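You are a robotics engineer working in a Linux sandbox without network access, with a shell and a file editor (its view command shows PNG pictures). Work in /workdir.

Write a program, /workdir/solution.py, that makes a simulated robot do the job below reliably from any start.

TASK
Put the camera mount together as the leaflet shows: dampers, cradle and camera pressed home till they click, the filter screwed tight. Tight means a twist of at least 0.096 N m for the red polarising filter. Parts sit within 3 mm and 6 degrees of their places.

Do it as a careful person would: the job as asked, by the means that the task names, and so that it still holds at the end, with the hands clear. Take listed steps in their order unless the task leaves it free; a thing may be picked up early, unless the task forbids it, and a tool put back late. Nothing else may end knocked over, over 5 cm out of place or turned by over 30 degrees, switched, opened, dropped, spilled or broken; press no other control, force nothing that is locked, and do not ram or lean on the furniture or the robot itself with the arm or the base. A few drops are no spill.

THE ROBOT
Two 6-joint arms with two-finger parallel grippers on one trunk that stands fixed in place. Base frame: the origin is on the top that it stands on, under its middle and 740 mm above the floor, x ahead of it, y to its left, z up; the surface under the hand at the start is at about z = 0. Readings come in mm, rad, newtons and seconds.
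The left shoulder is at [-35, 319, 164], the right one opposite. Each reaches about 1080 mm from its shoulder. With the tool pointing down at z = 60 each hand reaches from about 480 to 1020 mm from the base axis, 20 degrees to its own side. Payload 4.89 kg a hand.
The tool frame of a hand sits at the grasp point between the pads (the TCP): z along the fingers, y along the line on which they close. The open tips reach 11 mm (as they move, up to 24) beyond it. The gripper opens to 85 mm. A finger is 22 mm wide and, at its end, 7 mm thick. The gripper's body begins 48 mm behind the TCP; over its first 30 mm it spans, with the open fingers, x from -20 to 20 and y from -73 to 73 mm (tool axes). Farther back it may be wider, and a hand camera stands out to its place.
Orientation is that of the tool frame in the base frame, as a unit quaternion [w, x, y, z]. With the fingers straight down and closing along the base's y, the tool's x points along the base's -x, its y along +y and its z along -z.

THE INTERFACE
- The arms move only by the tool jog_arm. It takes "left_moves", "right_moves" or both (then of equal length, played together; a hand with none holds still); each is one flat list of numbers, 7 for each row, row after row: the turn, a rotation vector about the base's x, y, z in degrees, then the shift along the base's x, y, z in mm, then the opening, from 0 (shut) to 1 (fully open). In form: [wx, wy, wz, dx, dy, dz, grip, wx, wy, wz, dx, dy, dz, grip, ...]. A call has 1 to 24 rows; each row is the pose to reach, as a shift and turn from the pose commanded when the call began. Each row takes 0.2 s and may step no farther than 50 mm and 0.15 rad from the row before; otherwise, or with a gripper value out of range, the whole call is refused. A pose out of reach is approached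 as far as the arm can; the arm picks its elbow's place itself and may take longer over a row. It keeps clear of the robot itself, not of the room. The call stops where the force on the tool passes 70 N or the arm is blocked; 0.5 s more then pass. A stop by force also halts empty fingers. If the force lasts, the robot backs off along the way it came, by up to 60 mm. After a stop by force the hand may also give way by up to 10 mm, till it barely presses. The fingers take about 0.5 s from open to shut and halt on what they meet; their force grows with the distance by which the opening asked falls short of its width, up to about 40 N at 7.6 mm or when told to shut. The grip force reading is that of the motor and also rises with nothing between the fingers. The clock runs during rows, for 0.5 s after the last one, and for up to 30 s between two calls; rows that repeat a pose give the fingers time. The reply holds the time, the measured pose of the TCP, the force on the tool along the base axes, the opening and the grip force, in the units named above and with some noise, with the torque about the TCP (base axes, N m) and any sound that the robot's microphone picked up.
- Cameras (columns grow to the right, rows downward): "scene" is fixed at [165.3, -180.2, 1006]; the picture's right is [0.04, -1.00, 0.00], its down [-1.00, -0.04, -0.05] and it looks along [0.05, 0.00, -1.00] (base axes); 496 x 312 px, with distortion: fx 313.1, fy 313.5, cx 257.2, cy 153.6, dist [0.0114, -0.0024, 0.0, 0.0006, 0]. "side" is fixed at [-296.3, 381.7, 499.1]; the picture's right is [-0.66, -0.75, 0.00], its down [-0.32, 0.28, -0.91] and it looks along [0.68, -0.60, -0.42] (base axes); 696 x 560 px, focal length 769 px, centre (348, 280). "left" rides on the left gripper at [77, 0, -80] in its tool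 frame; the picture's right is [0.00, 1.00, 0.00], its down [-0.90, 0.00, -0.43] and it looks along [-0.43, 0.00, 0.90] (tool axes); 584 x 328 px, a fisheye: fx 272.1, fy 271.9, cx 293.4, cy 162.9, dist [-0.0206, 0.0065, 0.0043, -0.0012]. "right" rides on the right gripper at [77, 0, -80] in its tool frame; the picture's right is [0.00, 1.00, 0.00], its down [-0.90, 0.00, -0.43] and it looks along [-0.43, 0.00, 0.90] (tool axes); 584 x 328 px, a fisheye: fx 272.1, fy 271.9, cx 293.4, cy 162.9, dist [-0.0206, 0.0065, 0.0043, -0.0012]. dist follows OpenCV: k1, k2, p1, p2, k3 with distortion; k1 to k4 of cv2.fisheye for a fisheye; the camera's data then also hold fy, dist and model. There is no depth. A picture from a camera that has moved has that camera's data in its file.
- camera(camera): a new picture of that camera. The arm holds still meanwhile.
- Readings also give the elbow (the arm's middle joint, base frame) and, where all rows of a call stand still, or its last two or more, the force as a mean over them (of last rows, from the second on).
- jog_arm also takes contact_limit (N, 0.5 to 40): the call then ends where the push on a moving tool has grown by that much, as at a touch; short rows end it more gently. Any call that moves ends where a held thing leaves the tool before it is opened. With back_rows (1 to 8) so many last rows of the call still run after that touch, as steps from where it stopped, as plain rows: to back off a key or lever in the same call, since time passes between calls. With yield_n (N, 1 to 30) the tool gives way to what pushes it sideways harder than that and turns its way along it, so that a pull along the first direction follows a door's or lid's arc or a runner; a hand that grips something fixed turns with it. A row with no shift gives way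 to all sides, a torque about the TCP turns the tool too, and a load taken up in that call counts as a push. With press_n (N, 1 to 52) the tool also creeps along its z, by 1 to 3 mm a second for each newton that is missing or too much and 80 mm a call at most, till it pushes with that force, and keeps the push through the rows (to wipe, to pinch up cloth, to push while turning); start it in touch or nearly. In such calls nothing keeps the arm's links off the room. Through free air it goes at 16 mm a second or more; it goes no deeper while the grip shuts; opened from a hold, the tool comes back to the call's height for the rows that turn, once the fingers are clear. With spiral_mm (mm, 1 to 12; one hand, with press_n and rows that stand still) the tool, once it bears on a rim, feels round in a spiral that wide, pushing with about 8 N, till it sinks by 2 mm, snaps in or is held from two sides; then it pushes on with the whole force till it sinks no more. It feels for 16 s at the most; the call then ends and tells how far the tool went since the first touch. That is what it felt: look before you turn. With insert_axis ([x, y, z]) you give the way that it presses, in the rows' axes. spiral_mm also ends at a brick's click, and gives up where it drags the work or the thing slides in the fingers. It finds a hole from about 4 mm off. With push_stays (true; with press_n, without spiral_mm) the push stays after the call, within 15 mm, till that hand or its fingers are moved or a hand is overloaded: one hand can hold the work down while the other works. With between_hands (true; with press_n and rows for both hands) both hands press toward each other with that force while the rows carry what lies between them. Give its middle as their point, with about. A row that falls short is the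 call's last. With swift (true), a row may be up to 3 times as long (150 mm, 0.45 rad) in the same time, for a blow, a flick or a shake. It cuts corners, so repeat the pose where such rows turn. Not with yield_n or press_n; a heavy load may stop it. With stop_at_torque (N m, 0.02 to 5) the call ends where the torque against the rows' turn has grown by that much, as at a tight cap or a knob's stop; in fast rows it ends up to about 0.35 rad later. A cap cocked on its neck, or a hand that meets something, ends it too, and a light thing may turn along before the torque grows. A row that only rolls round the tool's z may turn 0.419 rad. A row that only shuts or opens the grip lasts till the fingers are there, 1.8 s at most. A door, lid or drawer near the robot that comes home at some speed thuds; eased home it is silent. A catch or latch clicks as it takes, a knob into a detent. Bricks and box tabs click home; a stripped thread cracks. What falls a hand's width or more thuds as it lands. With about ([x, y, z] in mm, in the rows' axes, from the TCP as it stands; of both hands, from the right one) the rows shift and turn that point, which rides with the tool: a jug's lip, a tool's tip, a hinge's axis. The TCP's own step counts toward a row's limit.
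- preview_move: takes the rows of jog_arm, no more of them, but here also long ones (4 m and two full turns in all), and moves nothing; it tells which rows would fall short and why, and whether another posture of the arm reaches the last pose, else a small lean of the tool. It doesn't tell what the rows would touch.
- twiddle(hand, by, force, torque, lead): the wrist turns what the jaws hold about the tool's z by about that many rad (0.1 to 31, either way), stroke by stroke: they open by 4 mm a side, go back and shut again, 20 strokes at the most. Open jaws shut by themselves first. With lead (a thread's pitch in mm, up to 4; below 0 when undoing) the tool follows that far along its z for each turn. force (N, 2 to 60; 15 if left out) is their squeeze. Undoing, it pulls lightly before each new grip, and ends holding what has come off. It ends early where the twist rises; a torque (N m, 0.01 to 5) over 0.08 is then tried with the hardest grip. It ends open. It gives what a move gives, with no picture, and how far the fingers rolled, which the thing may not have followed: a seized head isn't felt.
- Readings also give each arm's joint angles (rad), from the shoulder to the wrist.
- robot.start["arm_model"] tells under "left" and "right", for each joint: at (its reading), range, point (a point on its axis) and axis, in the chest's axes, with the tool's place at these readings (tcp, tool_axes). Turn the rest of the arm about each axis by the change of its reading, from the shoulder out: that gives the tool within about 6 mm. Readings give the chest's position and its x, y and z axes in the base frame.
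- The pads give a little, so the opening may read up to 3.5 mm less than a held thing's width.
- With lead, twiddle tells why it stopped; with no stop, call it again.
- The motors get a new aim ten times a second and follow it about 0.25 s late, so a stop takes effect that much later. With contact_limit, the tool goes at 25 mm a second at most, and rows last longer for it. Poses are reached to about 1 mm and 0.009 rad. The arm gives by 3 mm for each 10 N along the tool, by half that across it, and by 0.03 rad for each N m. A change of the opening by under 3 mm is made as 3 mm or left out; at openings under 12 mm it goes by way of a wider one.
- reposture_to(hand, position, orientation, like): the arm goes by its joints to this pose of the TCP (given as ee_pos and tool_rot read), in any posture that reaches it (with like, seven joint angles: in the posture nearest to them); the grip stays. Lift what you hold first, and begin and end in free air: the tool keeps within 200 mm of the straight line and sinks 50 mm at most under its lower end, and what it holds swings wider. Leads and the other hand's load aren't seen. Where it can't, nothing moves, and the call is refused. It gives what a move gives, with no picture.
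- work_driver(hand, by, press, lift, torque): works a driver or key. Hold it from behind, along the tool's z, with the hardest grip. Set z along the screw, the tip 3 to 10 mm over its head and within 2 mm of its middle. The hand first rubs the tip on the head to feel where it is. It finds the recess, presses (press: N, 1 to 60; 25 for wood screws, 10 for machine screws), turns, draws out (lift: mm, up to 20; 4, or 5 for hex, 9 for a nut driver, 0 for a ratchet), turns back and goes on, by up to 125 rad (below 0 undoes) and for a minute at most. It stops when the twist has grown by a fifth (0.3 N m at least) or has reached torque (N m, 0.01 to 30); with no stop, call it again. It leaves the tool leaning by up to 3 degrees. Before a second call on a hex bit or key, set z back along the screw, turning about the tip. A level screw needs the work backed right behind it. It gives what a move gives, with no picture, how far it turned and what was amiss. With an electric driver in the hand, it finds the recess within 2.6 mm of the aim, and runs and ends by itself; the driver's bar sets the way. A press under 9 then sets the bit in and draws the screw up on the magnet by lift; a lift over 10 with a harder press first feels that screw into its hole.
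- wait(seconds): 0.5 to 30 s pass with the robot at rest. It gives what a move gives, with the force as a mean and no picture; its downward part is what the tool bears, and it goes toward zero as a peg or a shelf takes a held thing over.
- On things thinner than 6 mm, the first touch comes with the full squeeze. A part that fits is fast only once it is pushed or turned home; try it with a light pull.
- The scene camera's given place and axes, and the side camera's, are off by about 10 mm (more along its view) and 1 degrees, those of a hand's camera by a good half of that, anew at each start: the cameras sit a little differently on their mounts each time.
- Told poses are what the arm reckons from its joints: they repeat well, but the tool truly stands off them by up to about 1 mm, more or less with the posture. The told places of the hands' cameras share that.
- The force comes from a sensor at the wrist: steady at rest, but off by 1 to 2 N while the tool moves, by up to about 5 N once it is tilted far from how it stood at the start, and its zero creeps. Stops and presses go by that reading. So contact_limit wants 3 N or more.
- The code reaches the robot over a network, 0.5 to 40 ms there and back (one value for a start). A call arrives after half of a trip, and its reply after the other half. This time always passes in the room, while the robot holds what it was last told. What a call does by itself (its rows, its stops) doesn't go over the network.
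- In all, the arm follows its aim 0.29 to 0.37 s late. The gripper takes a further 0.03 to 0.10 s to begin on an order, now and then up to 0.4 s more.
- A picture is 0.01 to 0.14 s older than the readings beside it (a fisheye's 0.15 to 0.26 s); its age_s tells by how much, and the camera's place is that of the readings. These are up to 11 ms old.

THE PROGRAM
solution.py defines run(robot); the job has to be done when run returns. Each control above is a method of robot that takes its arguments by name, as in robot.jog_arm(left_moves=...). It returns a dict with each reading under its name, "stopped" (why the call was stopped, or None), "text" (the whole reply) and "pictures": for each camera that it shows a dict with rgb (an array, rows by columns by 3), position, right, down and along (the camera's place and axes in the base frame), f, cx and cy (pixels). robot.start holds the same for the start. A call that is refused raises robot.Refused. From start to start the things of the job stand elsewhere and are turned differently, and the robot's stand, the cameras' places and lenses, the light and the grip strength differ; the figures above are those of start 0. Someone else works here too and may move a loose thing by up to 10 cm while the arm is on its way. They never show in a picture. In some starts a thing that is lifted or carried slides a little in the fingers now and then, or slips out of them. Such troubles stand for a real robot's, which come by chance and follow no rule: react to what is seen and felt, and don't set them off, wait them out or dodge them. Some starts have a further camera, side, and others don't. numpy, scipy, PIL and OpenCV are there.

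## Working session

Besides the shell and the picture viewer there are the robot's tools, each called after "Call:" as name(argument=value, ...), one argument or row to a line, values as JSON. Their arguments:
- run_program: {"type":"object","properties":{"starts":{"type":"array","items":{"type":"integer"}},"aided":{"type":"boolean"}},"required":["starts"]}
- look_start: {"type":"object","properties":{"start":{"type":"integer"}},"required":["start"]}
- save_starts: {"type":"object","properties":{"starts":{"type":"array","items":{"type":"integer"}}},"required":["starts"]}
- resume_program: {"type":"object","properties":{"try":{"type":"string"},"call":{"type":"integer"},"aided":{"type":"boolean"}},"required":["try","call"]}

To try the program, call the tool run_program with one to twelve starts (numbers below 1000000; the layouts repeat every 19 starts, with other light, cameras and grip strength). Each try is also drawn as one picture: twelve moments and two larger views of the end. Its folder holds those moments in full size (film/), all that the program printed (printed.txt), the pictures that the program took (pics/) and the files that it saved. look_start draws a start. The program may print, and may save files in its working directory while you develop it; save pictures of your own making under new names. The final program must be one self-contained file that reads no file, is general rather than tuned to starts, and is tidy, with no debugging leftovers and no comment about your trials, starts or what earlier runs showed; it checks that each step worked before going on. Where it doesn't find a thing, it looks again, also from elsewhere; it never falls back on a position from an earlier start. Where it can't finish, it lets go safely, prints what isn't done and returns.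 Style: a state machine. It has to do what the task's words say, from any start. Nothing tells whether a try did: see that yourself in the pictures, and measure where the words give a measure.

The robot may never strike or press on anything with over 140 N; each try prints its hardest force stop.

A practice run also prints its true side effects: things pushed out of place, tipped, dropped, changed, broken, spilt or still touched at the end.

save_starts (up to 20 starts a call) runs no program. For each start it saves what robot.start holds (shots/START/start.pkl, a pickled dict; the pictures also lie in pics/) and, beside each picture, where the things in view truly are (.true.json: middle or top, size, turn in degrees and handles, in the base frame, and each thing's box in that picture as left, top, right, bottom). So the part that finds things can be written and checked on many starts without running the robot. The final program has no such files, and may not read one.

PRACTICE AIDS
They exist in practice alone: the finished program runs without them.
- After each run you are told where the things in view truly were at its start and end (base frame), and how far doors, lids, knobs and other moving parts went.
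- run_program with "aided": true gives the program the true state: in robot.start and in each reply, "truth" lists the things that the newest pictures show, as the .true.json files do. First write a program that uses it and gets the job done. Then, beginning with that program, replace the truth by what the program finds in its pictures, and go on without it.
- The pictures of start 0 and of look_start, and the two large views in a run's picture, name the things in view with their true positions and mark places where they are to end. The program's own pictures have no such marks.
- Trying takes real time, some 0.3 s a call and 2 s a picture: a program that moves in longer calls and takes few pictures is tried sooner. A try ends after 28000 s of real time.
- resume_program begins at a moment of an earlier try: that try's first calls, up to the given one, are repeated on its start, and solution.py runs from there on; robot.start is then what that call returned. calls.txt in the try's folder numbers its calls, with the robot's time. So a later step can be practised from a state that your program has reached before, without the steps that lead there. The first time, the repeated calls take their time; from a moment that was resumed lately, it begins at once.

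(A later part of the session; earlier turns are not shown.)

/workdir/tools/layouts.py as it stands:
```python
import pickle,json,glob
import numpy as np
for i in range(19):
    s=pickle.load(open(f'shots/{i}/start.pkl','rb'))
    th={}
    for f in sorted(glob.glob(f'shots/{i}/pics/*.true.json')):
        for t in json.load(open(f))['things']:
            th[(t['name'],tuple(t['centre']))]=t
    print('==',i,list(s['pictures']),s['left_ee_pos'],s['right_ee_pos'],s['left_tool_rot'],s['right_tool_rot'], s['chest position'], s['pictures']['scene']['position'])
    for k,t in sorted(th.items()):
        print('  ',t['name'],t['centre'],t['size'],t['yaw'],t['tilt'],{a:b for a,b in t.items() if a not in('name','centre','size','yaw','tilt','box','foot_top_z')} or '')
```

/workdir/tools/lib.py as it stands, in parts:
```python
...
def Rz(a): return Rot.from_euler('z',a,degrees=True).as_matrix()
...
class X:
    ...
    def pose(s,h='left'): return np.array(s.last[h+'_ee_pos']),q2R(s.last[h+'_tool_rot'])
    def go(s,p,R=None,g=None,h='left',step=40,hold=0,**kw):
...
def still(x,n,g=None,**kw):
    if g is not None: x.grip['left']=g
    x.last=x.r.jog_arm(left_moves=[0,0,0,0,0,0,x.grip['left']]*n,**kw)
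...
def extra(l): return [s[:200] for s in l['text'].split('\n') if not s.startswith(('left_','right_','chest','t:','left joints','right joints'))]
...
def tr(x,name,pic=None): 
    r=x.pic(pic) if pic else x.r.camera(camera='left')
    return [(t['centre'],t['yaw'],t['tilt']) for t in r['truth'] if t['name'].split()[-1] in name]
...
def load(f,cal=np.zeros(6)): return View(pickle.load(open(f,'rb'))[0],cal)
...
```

```bash
cd /workdir && cat solution.py | tail -60; python tools/layouts.py | head -80
```

```text
    def local(s,uv):
        d=(np.asarray(uv,float)-s.C)/s.F; r=np.hypot(d[...,0],d[...,1])+1e-9; t=r.copy()
        for _ in range(6): t=t+(r-s.bend(t))
        return np.concatenate([d*(np.sin(t)/r)[...,None],np.cos(t)[...,None]],-1)
    def ray(s,uv): return s.local(uv)@s.R.T
    def on(s,uv,z):
        d=s.ray(uv); return s.p+d*((z-s.p[2])/d[...,2])[...,None]
    def rect(s,c,yaw,z,w,h,res):
        xs=np.arange(-w/2,w/2+1e-6,res); ys=np.arange(-h/2,h/2+1e-6,res); X,Y=np.meshgrid(xs,-ys)
        P=np.stack([X,Y,0*X],-1)@Rz(yaw).T+[c[0],c[1],z]; uv=s.project(P).astype(np.float32)
        return cv2.remap(s.rgb,uv[...,0],uv[...,1],cv2.INTER_CUBIC)
def load(f,cal=np.zeros(6)): return View(pickle.load(open(f,'rb'))[0],cal)
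def tri(vs,uvs):
    A=np.zeros((3,3));b=np.zeros(3)
    for v,uv in zip(vs,uvs):
        d=v.ray(uv); M=np.eye(3)-np.outer(d,d); A+=M; b+=M@v.p
    return np.linalg.solve(A,b)
def matches(vs):
    sift=cv2.SIFT_create(contrastThreshold=0.02,enable_precise_upscale=True); fs=[]
    for v in vs:
        g=cv2.cvtColor(v.rgb,cv2.COLOR_RGB2GRAY); k,d=sift.detectAndCompute(g,None)
        uv=np.array([p.pt for p in k]); sz=np.array([p.size for p in k]); ok=(sz<9)&(np.linalg.norm(uv-v.C,axis=1)<265)&((uv[:,1]<195)|(abs(uv[:,0]-v.C[0])<60))
        fs.append((uv[ok],d[ok]))
    out=[]
    for i in range(len(vs)):
        for j in range(i):
            if min(len(fs[i][0]),len(fs[j][0]))<2: continue
            m=cv2.BFMatcher().knnMatch(fs[i][1],fs[j][1],k=2); m=[a for a,b in m if a.distance<0.75*b.distance]
            if m: out.append((i,j,fs[i][0][[a.queryIdx for a in m]],fs[j][0][[a.trainIdx for a in m]]))
    return out
def pairres(vs,ms):
    R=[];PP=[]
    for i,j,a,b in ms:
        da,db=vs[i].ray(a),vs[j].ray(b); t=vs[j].p-vs[i].p; n=np.cross(da,db); nn=np.linalg.norm(n,axis=1)+1e-9
        sa=(np.cross(t,db)*n).sum(1)/nn**2; sb=(np.cross(t,da)*n).sum(1)/nn**2
        R.append(272*(n@t)/nn/np.hypot(sa,sb)); PP.append(np.c_[vs[i].p+da*sa[:,None],np.minimum(sa,sb),nn])
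    return np.concatenate(R),np.concatenate(PP)
def calibrate(vs,ms):
    from scipy.optimize import least_squares
    cal=np.zeros(6)
    for gate,fs in ((15,3),(4,1),(2,0.5)):
        [v.set(cal) for v in vs]; r,P=pairres(vs,ms); ok=(abs(r)<gate)&(P[:,3]>60)&(P[:,3]<900)&(P[:,4]>0.08)
        def f(c):
            [v.set(c) for v in vs]; return np.r_[pairres(vs,ms)[0][ok],c[:3]/20,c[3:]/0.04]
        o=least_squares(f,cal,loss='soft_l1',f_scale=fs,x_scale=[1,1,1,.003,.003,.003]); cal=o.x
    r=f(cal); J=o.jac
    return cal,ok.sum(),1.48*np.median(abs(r)),np.sqrt(np.diag(np.linalg.inv(J.T@J)))*1.48*np.median(abs(r))
def run(robot):
    x=X(robot); x.grip['left']=0.65; C=np.array([364.,-114,0])
    P=np.array([194,-237,0]); R=tool(127)
    x.goto(P+[0,0,140],R); x.go(P+[0,0,50],R,hold=2); x.go(P+[0,0,25],R,step=8,hold=2); x.pic('f0'); x.still(4,0); x.b('grip'); x.go(P+[0,0,140],R,hold=2); x.pic('f1')
    R=tool(270); x.goto(C+[0,0,150]-60*hd(270),R); x.pic('f2'); x.go(C+[0,0,105],R,hold=2); x.go(C+[0,0,105],R,hold=2); x.pic('f3'); print(x.last['left_joint angles'])
    profile(x,16,5); x.pic('f4')
    for k in range(7):
        rows=[]
        for j in range(1,6): rows+=[0,0,-8.*j,0,0,0,0]
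        x.last=robot.jog_arm(left_moves=rows,press_n=10,stop_at_torque=0.15); x.b('turn')
    print(tr(x,['plate','filter'],'f5'))
    for k in range(3):
        x.last=robot.twiddle(hand='left',by=6.3,torque=0.13,lead=1.0,force=20); x.b('tw'); print(tr(x,['plate','filter'],f'f{6+k}'))
== 0 ['scene', 'right', 'left', 'side'] [382.7, -67.3, 299.8] [316.7, -353.3, 328.1] [0.0, -0.002, 1.0, 0.0] [0.001, 0.0, 1.0, 0.0] [0.1, 0.2, 163.9] [ 165.3 -180.2 1006. ]
   blue rubber damper [203.0, 89.0, 8.0] [17.0, 17.0, 26.0] 166.0 90 
   blue rubber damper [411.0, -29.0, 8.0] [17.0, 17.0, 26.0] 68.0 90 
   blue rubber damper [434.0, -301.0, 8.0] [17.0, 17.0, 26.0] -149.0 90 
   blue rubber damper [438.0, 35.0, 8.0] [17.0, 17.0, 26.0] 82.0 90 
   camera mount leaflet [632.0, -170.0, 133.0] [420.0, 193.0, 265.0] -90.0 0 
   mount plate [251.0, -387.0, 8.0] [112.0, 66.0, 16.0] -174.0 0 
   orange camera cradle [200.0, -185.0, 7.0] [100.0, 58.0, 14.0] 169.0 0 
   red polarising filter [384.0, -111.0, 6.0] [35.0, 35.0, 11.0] -37.0 0 
   scrap tray [368.0, 150.0, 12.0] [210.0, 75.0, 24.0] 0.0 0 
   white survey camera [371.0, -215.0, 23.0] [58.0, 40.0, 46.0] -87.0 0 
== 1 ['scene', 'right', 'left', 'side'] [469.1, -70.3, 252.7] [280.9, -382.5, 313.1] [-0.002, -0.001, 1.0, -0.001] [0.0, -0.001, 1.0, 0.0] [0.0, 0.0, 164.0] [ 86.  -41.8 983.8]
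   blue rubber damper [136.0, -222.0, 8.0] [17.0, 17.0, 26.0] -32.0 90 
   blue rubber damper [255.0, -13.0, 8.0] [17.0, 17.0, 26.0] -157.0 90 
   blue rubber damper [314.0, -139.0, 8.0] [17.0, 17.0, 26.0] -80.0 90 
   blue rubber damper [362.0, -354.0, 8.0] [17.0, 17.0, 26.0] 122.0 90 
   camera mount leaflet [624.0, -154.0, 133.0] [420.0, 193.0, 265.0] -89.0 0 
   mount plate [341.0, -248.0, 8.0] [112.0, 66.0, 16.0] -54.0 0 
   orange camera cradle [428.0, -75.0, 7.0] [100.0, 58.0, 14.0] 168.0 0 
   red polarising filter [477.0, -359.0, 6.0] [35.0, 35.0, 11.0] 145.0 0 
   scrap tray [368.0, 150.0, 12.0] [210.0, 75.0, 24.0] 0.0 0 
   white survey camera [230.0, -161.0, 23.0] [58.0, 40.0, 46.0] 8.0 0 
== 2 ['scene', 'right', 'left', 'side'] [384.4, -53.4, 312.6] [307.3, -469.5, 289.4] [0.0, 0.0, 1.0, 0.0] [0.001, -0.001, 1.0, 0.0] [0.0, 0.2, 164.0] [-35.4 -67.8 942.7]
   blue clamp washer [338.0, 300.0, 85.0] [22.0, 22.0, 8.0] -90.0 0 
   blue rubber damper [168.0, -156.0, 8.0] [17.0, 17.0, 26.0] 68.0 90 
   blue rubber damper [169.0, -105.0, 8.0] [17.0, 17.0, 26.0] 146.0 90 
   blue rubber damper [251.0, -92.0, 8.0] [17.0, 17.0, 26.0] 157.0 90 
   blue rubber damper [391.0, -19.0, 8.0] [17.0, 17.0, 26.0] 52.0 90 
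   camera mount leaflet [617.0, -158.0, 133.0] [420.0, 193.0, 265.0] -86.0 0 
   knurled propeller nut [338.0, 300.0, 96.0] [28.0, 28.0, 13.0] -90.0 0 
   mount plate [374.0, -265.0, 8.0] [112.0, 66.0, 16.0] 60.0 0 
   new propeller [338.0, 300.0, 76.0] [178.0, 24.0, 11.0] -90.0 0 
   orange camera cradle [399.0, -114.0, 7.0] [100.0, 58.0, 14.0] 163.0 0 
   red polarising filter [309.0, -434.0, 6.0] [35.0, 35.0, 11.0] 0.0 0 
   scrap tray [368.0, 100.0, 12.0] [210.0, 75.0, 24.0] 0.0 0 
   white survey camera [235.0, -185.0, 23.0] [58.0, 40.0, 46.0] -98.0 0 
   yellow spinner cone [338.0, 300.0, 116.0] [20.0, 20.0, 26.0] -90.0 0 
== 3 ['scene', 'right', 'left', 'side'] [474.1, -9.9, 260.1] [308.7, -359.9, 245.7] [0.001, -0.001, 1.0, 0.001] [0.0, -0.001, 1.0, 0.0] [0.1, 0.0, 164.2] [ 115.5 -119.1  990.7]
   blue clamp washer [338.0, 350.0, 85.0] [22.0, 22.0, 8.0] -90.0 0 
   blue rubber damper [104.0, -38.0, 8.0] [17.0, 17.0, 26.0] 153.0 90 
   blue rubber damper [202.0, -64.0, 8.0] [17.0, 17.0, 26.0] -62.0 90 
   blue rubber damper [325.0, -219.0, 8.0] [17.0, 17.0, 26.0] -91.0 90 
   blue rubber damper [380.0, 0.0, 8.0] [17.0, 17.0, 26.0] -25.0 90 
   camera mount leaflet [631.0, -136.0, 133.0] [420.0, 193.0, 265.0] -91.0 0 
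   knurled propeller nut [338.0, 350.0, 96.0] [28.0, 28.0, 13.0] -90.0 0 
   mount plate [226.0, -191.0, 8.0] [112.0, 66.0, 16.0] 123.0 0 
   new propeller [338.0, 350.0, 76.0] [178.0, 24.0, 11.0] -90.0 0 
   orange camera cradle [359.0, -103.0, 7.0] [100.0, 58.0, 14.0] -164.0 0 
   red polarising filter [385.0, -268.0, 6.0] [35.0, 35.0, 11.0] 168.0 0 
   scrap tray [368.0, 150.0, 12.0] [210.0, 75.0, 24.0] 0.0 0 
   thruster leaflet [632.0, 350.0, 133.0] [420.0, 193.0, 265.0] -90.0 0 
   white survey camera [255.0, -385.0, 23.0] [58.0, 40.0, 46.0] 39.0 0 
   yellow spinner cone [338.0, 350.0, 116.0] [20.0, 20.0, 26.0] -90.0 0 
== 4 ['scene', 'right', 'left', 'side'] [474.5, -3.8, 245.4] [262.8, -395.7, 343.2] [0.0, 0.001, 1.0, 0.001] [0.001, -0.001, 1.0, -0.001] [0.1, -0.0, 164.0] [ 40.3 -66.3 889.7]
   blue clamp washer [338.0, 350.0, 85.0] [22.0, 22.0, 8.0] -90.0 0 
   blue rubber damper [190.0, -95.0, 8.0] [17.0, 17.0, 26.0] 9.0 90 
   blue rubber damper [362.0, -62.0, 8.0] [17.0, 17.0, 26.0] -33.0 90 
   blue rubber damper [390.0, -283.0, 8.0] [17.0, 17.0, 26.0] -178.0 90 
   blue rubber damper [472.0, -192.0, 8.0] [17.0, 17.0, 26.0] -90.0 90 
   camera mount leaflet [607.0, -155.0, 133.0] [420.0, 193.0, 265.0] -89.0 0 
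   knurled propeller nut [338.0, 350.0, 96.0] [28.0, 28.0, 13.0] -90.0 0 
   mount plate [289.0, -324.0, 8.0] [112.0, 66.0, 16.0] -167.0 0 
   new propeller [338.0, 350.0, 76.0] [178.0, 24.0, 11.0] -90.0 0 
   orange camera cradle [407.0, 29.0, 7.0] [100.0, 58.0, 14.0] -26.0 0 
   red polarising filter [356.0, -232.0, 6.0] [35.0, 35.0, 11.0] -142.0 0 
   scrap tray [368.0, 150.0, 12.0] [210.0, 75.0, 24.0] 0.0 0 
   thruster leaflet [632.0, 350.0, 133.0] [420.0, 193.0, 265.0] -90.0 0 
   white survey camera [366.0, -139.0, 23.0] [58.0, 40.0, 46.0] 155.0 0 
   yellow spinner cone [338.0, 350.0, 116.0] [20.0, 20.0, 26.0] -90.0 0 
== 5 ['scene', 'right', 'left', 'side'] [386.8, -37.4, 327.0] [466.5, -533.7, 308.9] [0.0, 0.0, 1.0, 0.0] [0.0, 0.0, 1.0, 0.0] [0.1, 0.1, 164.0] [  89.2 -106.9  986. ]
   blue rubber damper [251.0, -179.0, 8.0] [17.0, 17.0, 26.0] -135.0 90 
   blue rubber damper [394.0, -120.0, 8.0] [17.0, 17.0, 26.0] 44.0 90 
   blue rubber damper [395.0, -265.0, 8.0] [17.0, 17.0, 26.0] -122.0 90 
   blue rubber damper [467.0, -88.0, 8.0] [17.0, 17.0, 26.0] 18.0 90 
   camera mount leaflet [628.0, -173.0, 133.0] [420.0, 193.0, 265.0] -90.0 0 
   mount plate [209.0, -298.0, 8.0] [112.0, 66.0, 16.0] -25.0 0 
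   orange camera cradle [322.0, -45.0, 7.0] [100.0, 58.0, 14.0] 161.0 0 
   red polarising filter [315.0, -264.0, 6.0] [35.0, 35.0, 11.0] 167.0 0 
   scrap tray [368.0, 150.0, 12.0] [210.0, 75.0, 24.0] 0.0 0 
   white survey camera [474.0, -245.0, 23.0] [58.0, 40.0, 46.0] -78.0 0 Traceback (most recent call last):
  File "/workdir/tools/layouts.py", line 9, in <module>
    print('==',i,list(s['pictures']),s['left_ee_pos'],s['right_ee_pos'],s['left_tool_rot'],s['right_tool_rot'], s['chest position'], s['pictures']['scene']['position'])
    ~~~~~^^^^^^^^^^^^^^^^^^^^^^^^^^^^^^^^^^^^^^^^^^^^^^^^^^^^^^^^^^^^^^^^^^^^^^^^^^^^^^^^^^^^^^^^^^^^^^^^^^^^^^^^^^^^^^^^^^^^^^^^^^^^^^^^^^^^^^^^^^^^^^^^^^^^^^^^^^^^^^^
BrokenPipeError: [Errno 32] Broken pipe
```

```bash
cd /workdir && cat runs/011_start10/printed.txt | cut -c1-330; sed -n 300,322p runs/011_start10/calls.txt | cut -c1-200; ls runs/005_start1; cat tools/sheet.py tools/crops.py
```

```text
grip [194.6, -237.4, 25.1] F [0.3, 0.6, 0.2] M [-0.09, 0.0, 0.0] gap 32.3 39.0 
[0.834, 0.405, 0.0, 1.724, 2.129, 1.573, 2.405]
104.2 -0.4; 102.9 0.0; 101.7 0.2; 100.8 0.3; 99.8 0.5; 99.8 2.9; 99.8 7.7; 
turn [364.1, -114.4, 99.6] F [-0.8, 2.6, 10.0] M [-0.1, 0.05, 0.04] gap 32.3 40.3 
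turn [364.4, -114.5, 99.5] F [-0.8, -1.1, 9.0] M [0.02, 0.05, 0.03] gap 32.3 39.5 
turn [364.4, -115.1, 99.7] F [-1.5, -0.2, 10.5] M [-0.19, 0.04, 0.03] gap 32.3 39.4 
turn [364.2, -115.4, 99.6] F [-1.8, -0.7, 11.2] M [-0.14, 0.01, 0.06] gap 32.3 38.9 
turn [363.7, -115.2, 99.3] F [-0.7, -3.1, 8.6] M [-0.26, 0.1, 0.05] gap 32.3 39.8 
turn [363.6, -114.8, 99.2] F [-3.5, -0.1, 9.2] M [-0.06, 0.06, 0.01] gap 32.3 39.8 
turn [363.5, -114.3, 99.1] F [-3.2, -0.3, 9.9] M [-0.01, 0.05, 0.02] gap 32.3 40.5 
[([365.0, -114.0, 8.0], 127.0, 0), ([365.0, -114.0, 80.0], -77.0, 0)]
tw [363.8, -114.2, 98.3] F [0.1, 1.0, 0.0] M [-0.16, -0.02, 0.0] gap 48.3 0.1 ['fingers rolled: 6.301', 'strokes: 3']
[([364.0, -114.0, 8.0], 127.0, 0), ([364.0, -114.0, 79.0], -78.0, 0)]
tw [364.3, -113.4, 97.4] F [0.0, 0.3, 0.0] M [-0.05, -0.03, 0.0] gap 48.3 0.0 ['fingers rolled: 6.301', 'strokes: 3']
[([364.0, -113.0, 8.0], 124.0, 0), ([364.0, -113.0, 78.0], -79.0, 0)]
tw [363.1, -112.2, 97.9] F [-0.2, 0.7, -0.1] M [-0.08, -0.07, 0.01] gap 48.3 0.0 ['fingers rolled: 6.301', 'strokes: 3']
[([362.0, -112.0, 8.0], -154.0, 0), ([362.0, -112.0, 78.0], -79.0, 0)]
300 481.7 s jog_arm
301 483.0 s jog_arm
302 484.3 s jog_arm
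303 485.6 s jog_arm
304 486.9 s jog_arm
305 488.2 s jog_arm
306 489.5 s jog_arm
307 489.5 s camera
308 491.2 s jog_arm
309 492.9 s jog_arm
310 494.6 s jog_arm
311 496.3 s jog_arm
312 498.0 s jog_arm
313 499.7 s jog_arm
314 501.4 s jog_arm
315 501.4 s camera
316 530.0 s twiddle
317 530.0 s camera
318 559.1 s twiddle
319 559.1 s camera
320 588.5 s twiddle
321 588.6 s camera
cal0.pkl
cal0.png
cal1.pkl
cal1.png
cal2.pkl
cal2.png
cal3.pkl
cal3.png
cal4.pkl
cal4.png
cal5.pkl
cal5.png
calls.txt
camera0.pkl
camera0.png
camera1.pkl
camera1.png
damper0.pkl
damper0.png
damper1.pkl
damper1.png
film
film.png
pics
plate0.pkl
plate0.png
plate1.pkl
plate1.png
printed.txt
solution.py
truth.json
import sys,cv2,numpy as np
def sheet(files,out,cols=2,scale=1.0):
    ims=[cv2.imread(f) for f in files]
    ims=[cv2.resize(i,None,fx=scale,fy=scale,interpolation=cv2.INTER_CUBIC if scale>1 else cv2.INTER_AREA) for i in ims]
    h=max(i.shape[0] for i in ims);w=max(i.shape[1] for i in ims)
    rows=(len(ims)+cols-1)//cols
    S=np.zeros((rows*h,cols*w,3),np.uint8)
    for k,i in enumerate(ims):
        S[k//cols*h:k//cols*h+i.shape[0],k%cols*w:k%cols*w+i.shape[1]]=i
        cv2.putText(S,'/'.join(files[k].split('/')[-3:]),(k%cols*w+3,k//cols*h+12),0,0.4,(0,255,255),1)
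    cv2.imwrite(out,S)
if __name__=='__main__':
    sheet(sys.argv[4:],sys.argv[1],int(sys.argv[2]),float(sys.argv[3]))
import sys,cv2,numpy as np
# crops.py out cols scale x0 x1 y0 y1 files
out,cols,sc=sys.argv[1],int(sys.argv[2]),float(sys.argv[3]); x0,x1,y0,y1=map(int,sys.argv[4:8]); fs=sys.argv[8:]
ims=[]
for f in fs:
    i=cv2.imread(f)[y0:y1,x0:x1]; i=(255*(i/255.)**0.75).astype(np.uint8); i=cv2.resize(i,None,fx=sc,fy=sc,interpolation=cv2.INTER_CUBIC)
    cv2.putText(i,f.split('/')[-1][:-4],(3,14),0,0.5,(0,255,255),1); ims.append(i)
while len(ims)%cols: ims.append(0*ims[0])
cv2.imwrite(out,np.vstack([np.hstack(ims[i:i+cols]) for i in range(0,len(ims),cols)]))
```

View /workdir/runs/011_start10/film.png

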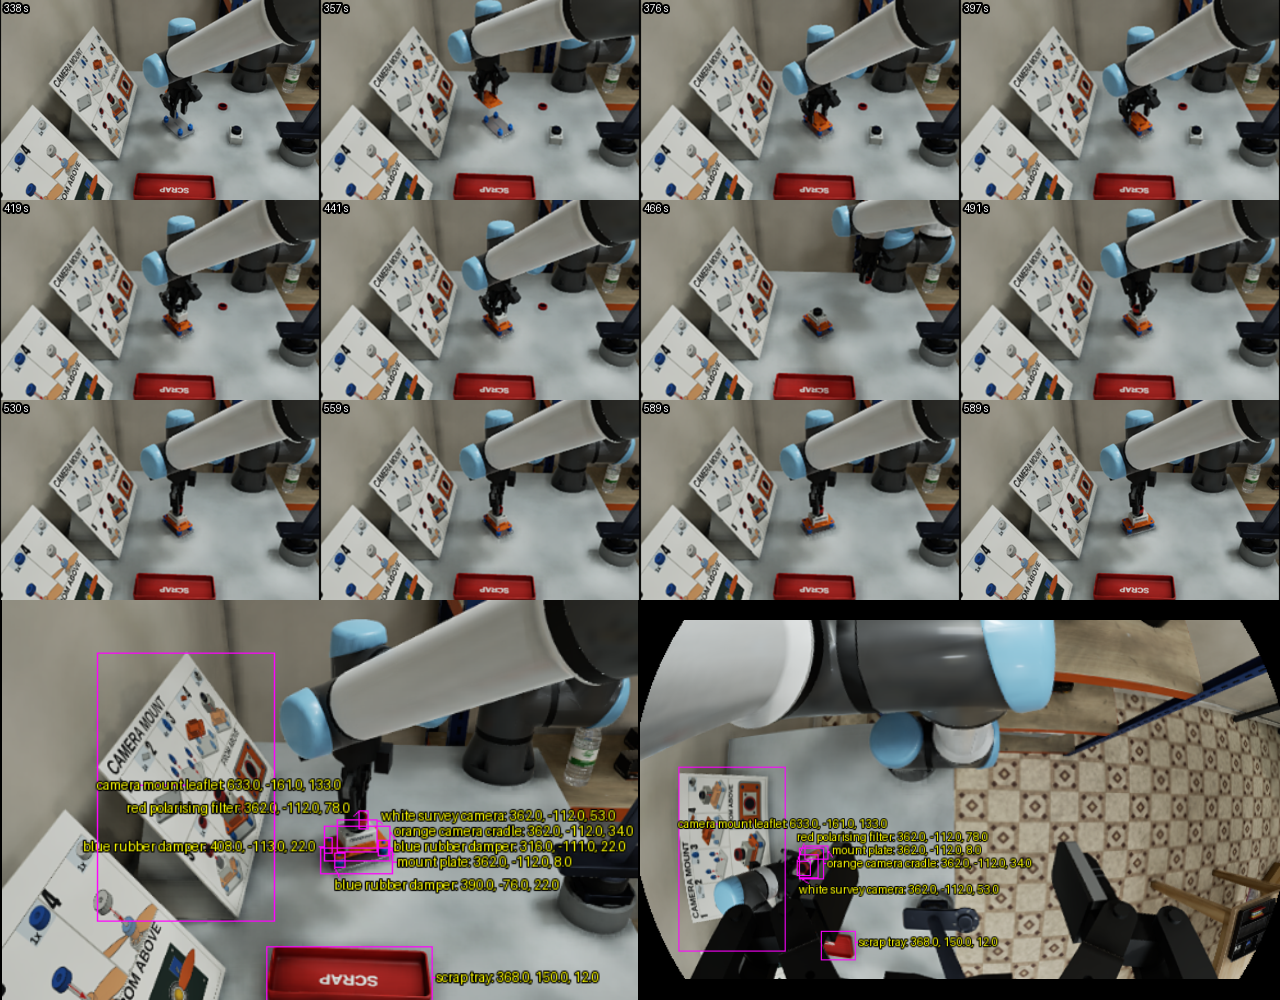

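```bash
cd /workdir && cat tools/lib.py > solution.py && cat >> solution.py <<'EOF'
def run(robot):
    x=X(robot); x.grip['left']=0; x.b('s'); print(x.last['left_joint angles'])
    x.still(4,0); x.b('grip')
    x.last=robot.wait(seconds=1); x.b('w')
    for k in range(14):
        rows=[]
        for j in range(1,6): rows+=[0,0,-2.*j,0,0,0,0]
        rows+=rows[-7:]*4
        x.last=robot.jog_arm(left_moves=rows,press_n=30,push_stays=True); l=x.last
        print(k,l['left_ee_pos'],l['left_contact_force'],l['left_moment'],extra(l),[(t[1]) for t in tr(x,['plate','filter'])])
        if abs(l['left_moment'][2])>0.3: break
EOF
```

```text
(no output)
```

Call:
resume_program(
  try="runs/011_start10",
  call=318,
  aided=true,
)

```text
start 10: the program ran to its end; ended at 580 s after 30 calls; force stops 0; side effects: mount camera is still touched; mount filter is still touched; mount damper3 does not stay where it was left; picture: runs/012_start10/film.png
truly, at the start (base frame, mm): mount plate middle [361.0, -113.0, 8.0], turned 126.0 degrees; blue rubber damper middle [363.0, 25.0, 8.0], turned -86.0 degrees; blue rubber damper middle [156.0, 8.0, 8.0], turned 129.0 degrees; blue rubber damper middle [487.0, -306.0, 8.0], turned -176.0 degrees; blue rubber damper middle [419.0, 21.0, 8.0], turned 22.0 degrees; orange camera cradle middle [374.0, -366.0, 7.0], turned -114.0 degrees; white survey camera middle [174.0, -64.0, 23.0], turned 84.0 degrees; red polarising filter middle [194.0, -237.0, 6.0], turned 64.0 degrees; camera mount leaflet middle [633.0, -161.0, 133.0], turned -90.0 degrees; thruster leaflet middle [632.0, 350.0, 133.0], turned -90.0 degrees; scrap tray middle [368.0, 150.0, 12.0], turned 0.0 degrees; yellow spinner cone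 middle [338.0, 350.0, 116.0], turned -90.0 degrees; knurled propeller nut middle [338.0, 350.0, 96.0], turned -90.0 degrees; blue clamp washer middle [338.0, 350.0, 85.0], turned -90.0 degrees; new propeller middle [338.0, 350.0, 76.0], turned -90.0 degrees
truly, at the end (base frame, mm): mount plate middle [360.0, -119.0, 9.0], turned 122.0 degrees; blue rubber damper middle [320.0, -95.0, 22.0], turned -108.0 degrees; blue rubber damper middle [356.0, -73.0, 24.0], turned -129.0 degrees; blue rubber damper middle [364.0, -165.0, 22.0], turned -73.0 degrees; blue rubber damper middle [400.0, -142.0, 24.0], turned -90.0 degrees; orange camera cradle middle [360.0, -119.0, 35.0], turned -58.0 degrees; white survey camera middle [359.0, -119.0, 54.0], turned 122.0 degrees; red polarising filter middle [358.0, -120.0, 79.0], turned -111.0 degrees; camera mount leaflet middle [633.0, -161.0, 133.0], turned -90.0 degrees; scrap tray middle [368.0, 150.0, 12.0], turned 0.0 degrees
364.7, -115.3, 83.0] [2.5, 4.5, 28.3] [0.07, 0.1, 0.24] ['left hand out of reach, approached as far as the arm can: row 1 (row 1: joint 6 at its end (1 is at the shoulder); short by 0.0 mm and 0.0 rad)'] [123.0, -110.0]
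4 [364.6, -115.4, 83.0] [1.8, 8.0, 31.2] [0.1, 0.06, 0.19] ['left hand out of reach, approached as far as the arm can: row 1 (row 1: joint 6 at its end (1 is at the shoulder); short by 0.0 mm and 0.035 rad)'] [123.0, -110.0]
5 [364.5, -115.7, 83.0] [4.7, 10.4, 29.5] [0.1, 0.07, 0.12] ['left hand out of reach, approached as far as the arm can: row 1 (row 1: joint 6 at its end (1 is at the shoulder); short by 0.0 mm and 0.035 rad)'] [123.0, -110.0]
6 [364.2, -116.1, 83.2] [5.4, 12.8, 32.2] [0.2, -0.05, 0.13] ['left hand out of reach, approached as far as the arm can: row 1 (row 1: joint 6 at its end (1 is at the shoulder); short by 0.0 mm and 0.035 rad)'] [123.0, -110.0]
7 [363.7, -116.6, 83.3] [7.5, 12.8, 31.7] [0.26, -0.16, 0.07] ['left hand out of reach, approached as far as the arm can: row 1 (row 1: joint 6 at its end (1 is at the shoulder); short by 0.0 mm and 0.035 rad)'] [123.0, -110.0]
8 [363.5, -117.0, 83.3] [8.9, 13.9, 30.4] [0.35, -0.32, 0.12] ['left hand out of reach, approached as far as the arm can: row 1 (row 1: joint 6 at its end (1 is at the shoulder); short by 0.0 mm and 0.035 rad)'] [123.0, -111.0]
9 [362.9, -117.6, 83.5] [9.9, 15.7, 31.4] [0.45, -0.4, 0.01] ['left hand out of reach, approached as far as the arm can: row 1 (row 1: joint 6 at its end (1 is at the shoulder); short by 0.0 mm and 0.035 rad)'] [123.0, -111.0]
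10 [361.9, -118.5, 83.7] [12.9, 15.7, 31.2] [0.53, -0.51, 0.04] ['left hand out of reach, approached as far as the arm can: row 1 (row 1: joint 6 at its end (1 is at the shoulder); short by 0.0 mm and 0.035 rad)'] [122.0, -111.0]
11 [361.5, -119.3, 83.7] [13.7, 16.7, 30.7] [0.56, -0.62, 0.0] ['left hand out of reach, approached as far as the arm can: row 1 (row 1: joint 6 at its end (1 is at the shoulder); short by 0.0 mm and 0.035 rad)'] [122.0, -111.0]
12 [360.4, -120.0, 83.9] [14.0, 16.8, 30.3] [0.54, -0.68, 0.02] ['left hand out of reach, approached as far as the arm can: row 1 (row 1: joint 6 at its end (1 is at the shoulder); short by 0.0 mm and 0.035 rad)'] [122.0, -111.0]
13 [359.0, -121.9, 83.6] [14.2, 16.2, 30.6] [0.54, -0.6, -0.02] ['left hand out of reach, approached as far as the arm can: row 1 (row 1: joint 6 at its end (1 is at the shoulder); short by 0.0 mm and 0.035 rad)'] [122.0, -111.0]
```

```bash
cd /workdir && head -8 runs/012_start10/printed.txt | cut -c1-260
```

```text
s [364.5, -113.3, 97.5] F [0.0, 0.3, 0.0] M [-0.05, -0.03, 0.0] gap 48.3 0.2 ['fingers rolled: 6.301', 'strokes: 3']
[0.827, 0.414, 0.0, 1.73, 2.138, 1.559, -2.519]
grip [364.2, -113.4, 97.8] F [0.0, 0.5, 0.2] M [-0.09, -0.02, 0.02] gap 32.3 39.2 
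w [364.2, -113.4, 97.8] F [0.2, 0.8, 0.1] M [-0.12, -0.01, 0.02] gap 32.3 39.5 
0 [365.0, -114.3, 91.9] [-1.8, 5.0, 27.8] [0.06, 0.04, 0.0] [] [124.0, -89.0]
1 [365.0, -114.7, 86.7] [-1.7, 4.2, 27.8] [0.04, 0.05, 0.05] [] [124.0, -99.0]
2 [364.9, -115.3, 83.0] [-0.4, 4.7, 29.1] [0.06, -0.07, 0.02] [] [123.0, -109.0]
3 [364.7, -115.3, 83.0] [2.5, 4.5, 28.3] [0.07, 0.1, 0.24] ['left hand out of reach, approached as far as the arm can: row 1 (row 1: joint 6 at its end (1 is at the shoulder); short by 0.0 mm and 0.0 rad)'] [123.0, -110.0]
```

```bash
cd /workdir && cat tools/lib.py > solution.py && cat >> solution.py <<'EOF'
def run(robot):
    x=X(robot); x.grip['left']=0.57
    p,R=x.pose(); x.go(p,Rz(120)@R,hold=2)
    x.still(4,0); x.b('grip')
    for k in range(22):
        rows=[]
        for j in range(1,4): rows+=[0,0,-(10 if k<2 else 3)*j/3,0,0,0,0]
        rows+=rows[-7:]*5
        x.last=robot.jog_arm(left_moves=rows,press_n=15,push_stays=True); l=x.last
        print(k,l['left_ee_pos'],l['left_contact_force'],l['left_moment'],extra(l),[(t[1]) for t in tr(x,['plate','filter'])])
        if abs(l['left_moment'][2])>0.6: break
    x.still(3,0.6); p,R=x.pose(); x.go(p+[0,0,60])
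EOF
```

```text
(no output)
```

Call:
resume_program(
  try="runs/011_start10",
  call=318,
  aided=true,
)

```text
start 10: the program ran to its end; ended at 619 s after 48 calls; force stops 0; side effects: none; picture: runs/013_start10/film.png
truly, at the start (base frame, mm): mount plate middle [361.0, -113.0, 8.0], turned 126.0 degrees; blue rubber damper middle [363.0, 25.0, 8.0], turned -86.0 degrees; blue rubber damper middle [156.0, 8.0, 8.0], turned 129.0 degrees; blue rubber damper middle [487.0, -306.0, 8.0], turned -176.0 degrees; blue rubber damper middle [419.0, 21.0, 8.0], turned 22.0 degrees; orange camera cradle middle [374.0, -366.0, 7.0], turned -114.0 degrees; white survey camera middle [174.0, -64.0, 23.0], turned 84.0 degrees; red polarising filter middle [194.0, -237.0, 6.0], turned 64.0 degrees; camera mount leaflet middle [633.0, -161.0, 133.0], turned -90.0 degrees; thruster leaflet middle [632.0, 350.0, 133.0], turned -90.0 degrees; scrap tray middle [368.0, 150.0, 12.0], turned 0.0 degrees; yellow spinner cone middle [338.0, 350.0, 116.0], turned -90.0 degrees; knurled propeller nut middle [338.0, 350.0, 96.0], turned -90.0 degrees; blue clamp washer middle [338.0, 350.0, 85.0], turned -90.0 degrees; new propeller middle [338.0, 350.0, 76.0], turned -90.0 degrees
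truly, at the end (base frame, mm): mount plate middle [365.0, -114.0, 8.0], turned 113.0 degrees; blue rubber damper middle [330.0, -84.0, 22.0], turned -118.0 degrees; blue rubber damper middle [369.0, -68.0, 22.0], turned -139.0 degrees; blue rubber damper middle [362.0, -160.0, 22.0], turned -83.0 degrees; blue rubber damper middle [400.0, -144.0, 22.0], turned -99.0 degrees; orange camera cradle middle [365.0, -114.0, 34.0], turned -67.0 degrees; white survey camera middle [365.0, -114.0, 53.0], turned 113.0 degrees; red polarising filter middle [365.0, -114.0, 78.0], turned -172.0 degrees; camera mount leaflet middle [633.0, -161.0, 133.0], turned -90.0 degrees; scrap tray middle [368.0, 150.0, 12.0], turned 0.0 degrees
grip [363.6, -113.5, 97.8] F [-0.3, 0.8, 0.3] M [-0.13, -0.01, 0.01] gap 34.9 39.7 
0 [363.5, -113.7, 94.8] [-1.9, 3.6, 13.9] [-0.01, 0.09, 0.02] [] [124.0, -104.0]
1 [363.6, -113.7, 94.7] [-4.4, 3.2, 14.6] [0.05, 0.12, 0.02] [] [124.0, -113.0]
2 [363.5, -113.8, 94.7] [-2.1, 3.6, 14.2] [-0.02, 0.05, 0.04] [] [123.0, -117.0]
3 [363.5, -113.8, 94.7] [-2.4, 4.2, 16.7] [0.0, 0.11, 0.03] [] [123.0, -120.0]
4 [363.6, -113.9, 94.7] [-2.4, 4.0, 16.7] [0.04, 0.1, 0.04] [] [123.0, -122.0]
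5 [363.6, -113.9, 94.7] [-2.1, 3.6, 14.2] [0.01, 0.08, 0.03] [] [123.0, -125.0]
6 [363.6, -114.0, 94.7] [-2.4, 3.8, 14.7] [-0.04, 0.03, 0.04] [] [123.0, -129.0]
7 [363.6, -114.0, 94.7] [-1.9, 3.6, 14.5] [0.0, 0.1, 0.03] [] [123.0, -132.0]
8 [363.7, -114.1, 94.7] [-2.1, 3.6, 13.8] [0.0, 0.1, 0.05] [] [123.0, -134.0]
9 [363.7, -114.1, 94.7] [-2.4, 3.6, 14.3] [0.03, 0.06, 0.07] [] [123.0, -138.0]
10 [363.7, -114.0, 94.7] [-1.8, 0.6, 13.9] [-0.03, 0.1, 0.07] [] [123.0, -140.0]
11 [363.7, -114.1, 94.6] [-2.4, 3.2, 16.4] [0.04, 0.12, 0.09] [] [123.0, -143.0]
12 [363.7, -114.0, 94.6] [-2.3, 0.6, 13.7] [-0.07, 0.02, 0.12] [] [123.0, -147.0]
13 [363.8, -114.2, 94.6] [-2.8, 3.8, 16.6] [0.02, 0.08, 0.15] [] [123.0, -149.0]
14 [363.8, -114.1, 94.6] [-2.2, 3.2, 14.1] [0.05, 0.13, 0.13] [] [123.0, -152.0]
15 [363.8, -114.1, 94.6] [-2.5, 3.5, 14.3] [0.0, 0.06, 0.16] [] [123.0, -156.0]
16 [363.9, -114.2, 94.6] [-3.0, 3.5, 16.2] [0.07, 0.06, 0.16] [] [123.0, -158.0]
17 [363.9, -114.0, 94.6] [-2.6, 0.8, 15.8] [0.01, 0.07, 0.18] [] [123.0, -161.0]
18 [364.3, -114.1, 94.5] [0.4, 2.7, 14.0] [0.01, 0.09, 0.42] [] [121.0, -163.0]
19 [364.5, -114.3, 94.4] [1.1, -0.3, 13.2] [-0.02, 0.11, 0.42] [] [119.0, -166.0]
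20 [364.2, -114.3, 94.3] [-2.5, 0.1, 16.3] [0.05, 0.08, 0.48] [] [116.0, -169.0]
21 [364.2, -114.0, 94.2] [-2.5, 0.6, 16.1] [0.02, -0.02, 0.39] [] [113.0, -172.0]
```

```bash
cd /workdir && python tools/sheet.py v/a.png 3 0.8 runs/005_start*/cal0.png && python - <<'EOF'
import pickle
for k,v in pickle.load(open('v/cals.pkl','rb')).items(): print(k,v.round(3))
EOF
```

```text
runs/005_start0 [ 3.593e+00  1.752e+00 -4.252e+00 -1.000e-03  4.000e-03  9.000e-03]
runs/005_start1 [-6.908e+00 -1.630e+00  9.789e+00 -3.000e-03  1.900e-02  9.000e-03]
runs/005_start10 [-3.7500e-01 -5.0130e+00 -1.0222e+01 -4.0000e-03 -5.0000e-03  7.0000e-03]
runs/005_start12 [ 2.9590e+00  3.0100e+00  1.5131e+01  7.0000e-03  1.1000e-02 -3.0000e-03]
runs/005_start14 [ 5.082e+00 -2.182e+00  9.073e+00  5.000e-03  7.000e-03  9.000e-03]
runs/005_start15 [-5.566e+00  1.357e+00 -8.340e-01 -8.000e-03  5.000e-03 -2.000e-03]
runs/005_start17 [ 2.795e+00  4.478e+00  7.413e+00 -4.000e-03  8.000e-03  1.000e-03]
runs/005_start18 [ 3.531e+00  2.589e+00 -5.557e+00  1.000e-03  6.000e-03  4.000e-03]
runs/005_start25 [ 4.240e+00  9.050e-01  8.808e+00 -4.000e-03 -6.000e-03 -1.200e-02]
runs/005_start3 [ 5.154 -0.427  5.794  0.008 -0.     0.009]
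runs/005_start7 [ 0.655  0.493 -2.515  0.003  0.01   0.009]
runs/005_start9 [ 5.120e-01 -4.550e-01 -4.695e+00 -2.000e-03 -1.200e-02  4.000e-03]
```

View /workdir/v/a.png

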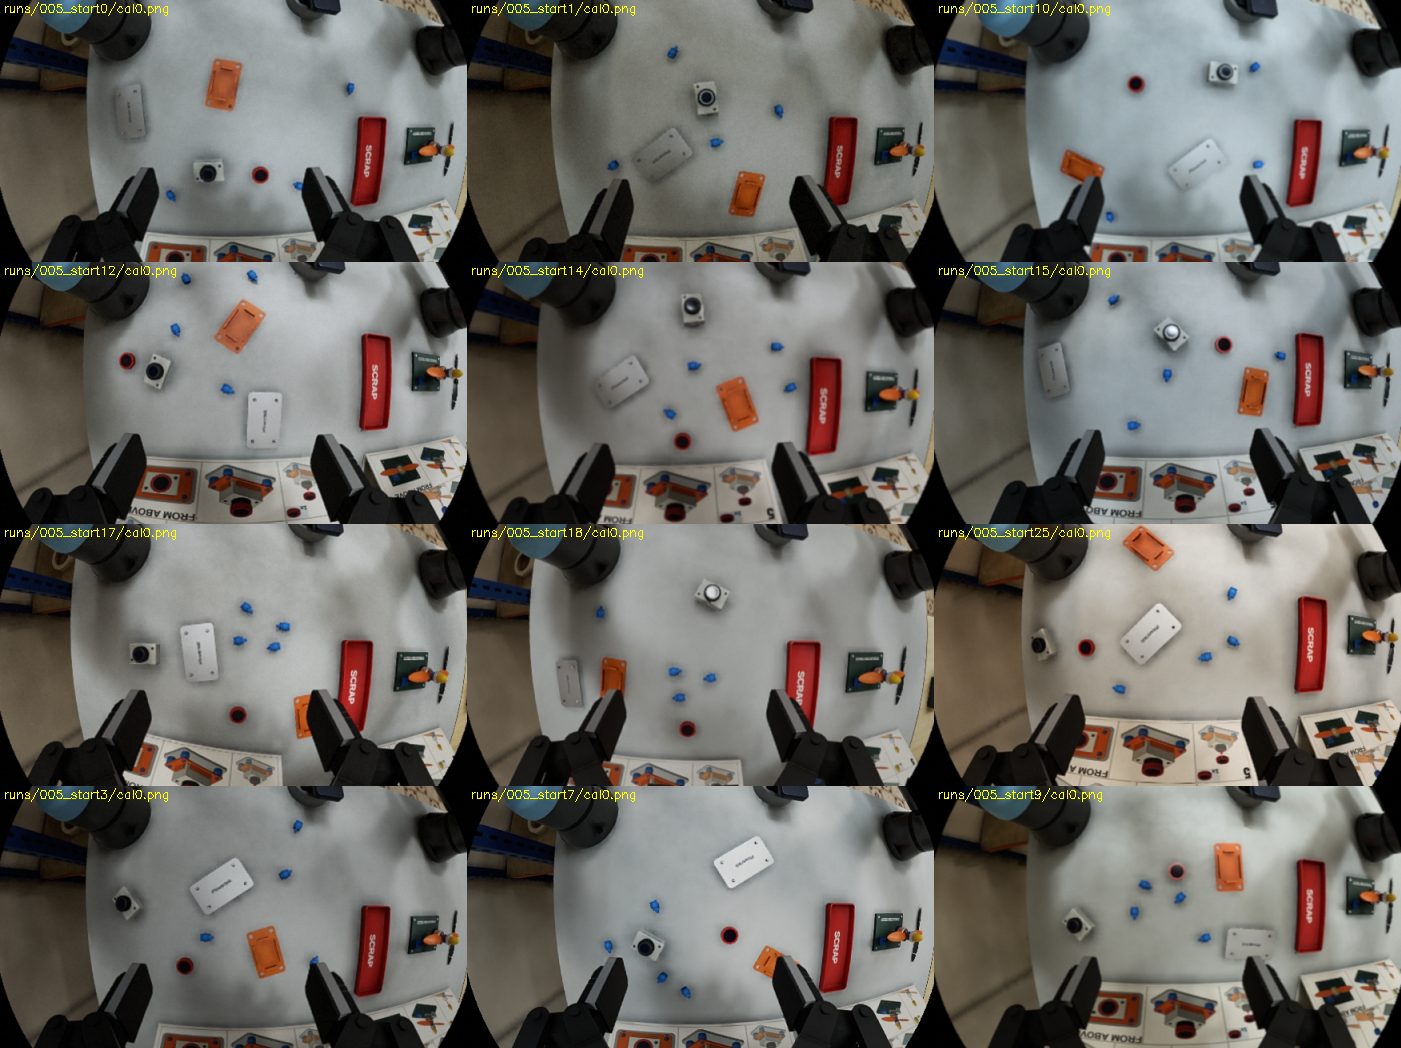

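```bash
cd /workdir && python tools/crops.py v/a.png 4 1.25 152 432 40 260 $(ls runs/005_start*/plate1.png | head -8) $(ls runs/005_start*/camera1.png | head -8) && python tools/crops.py v/b.png 5 1.5 200 384 80 240 $(ls runs/005_start*/damper1.png | head -10) $(ls runs/005_start*/filter1.png | head -5) $(ls runs/005_start*/cradle1.png | head -5)
```

```text
(no output)
```

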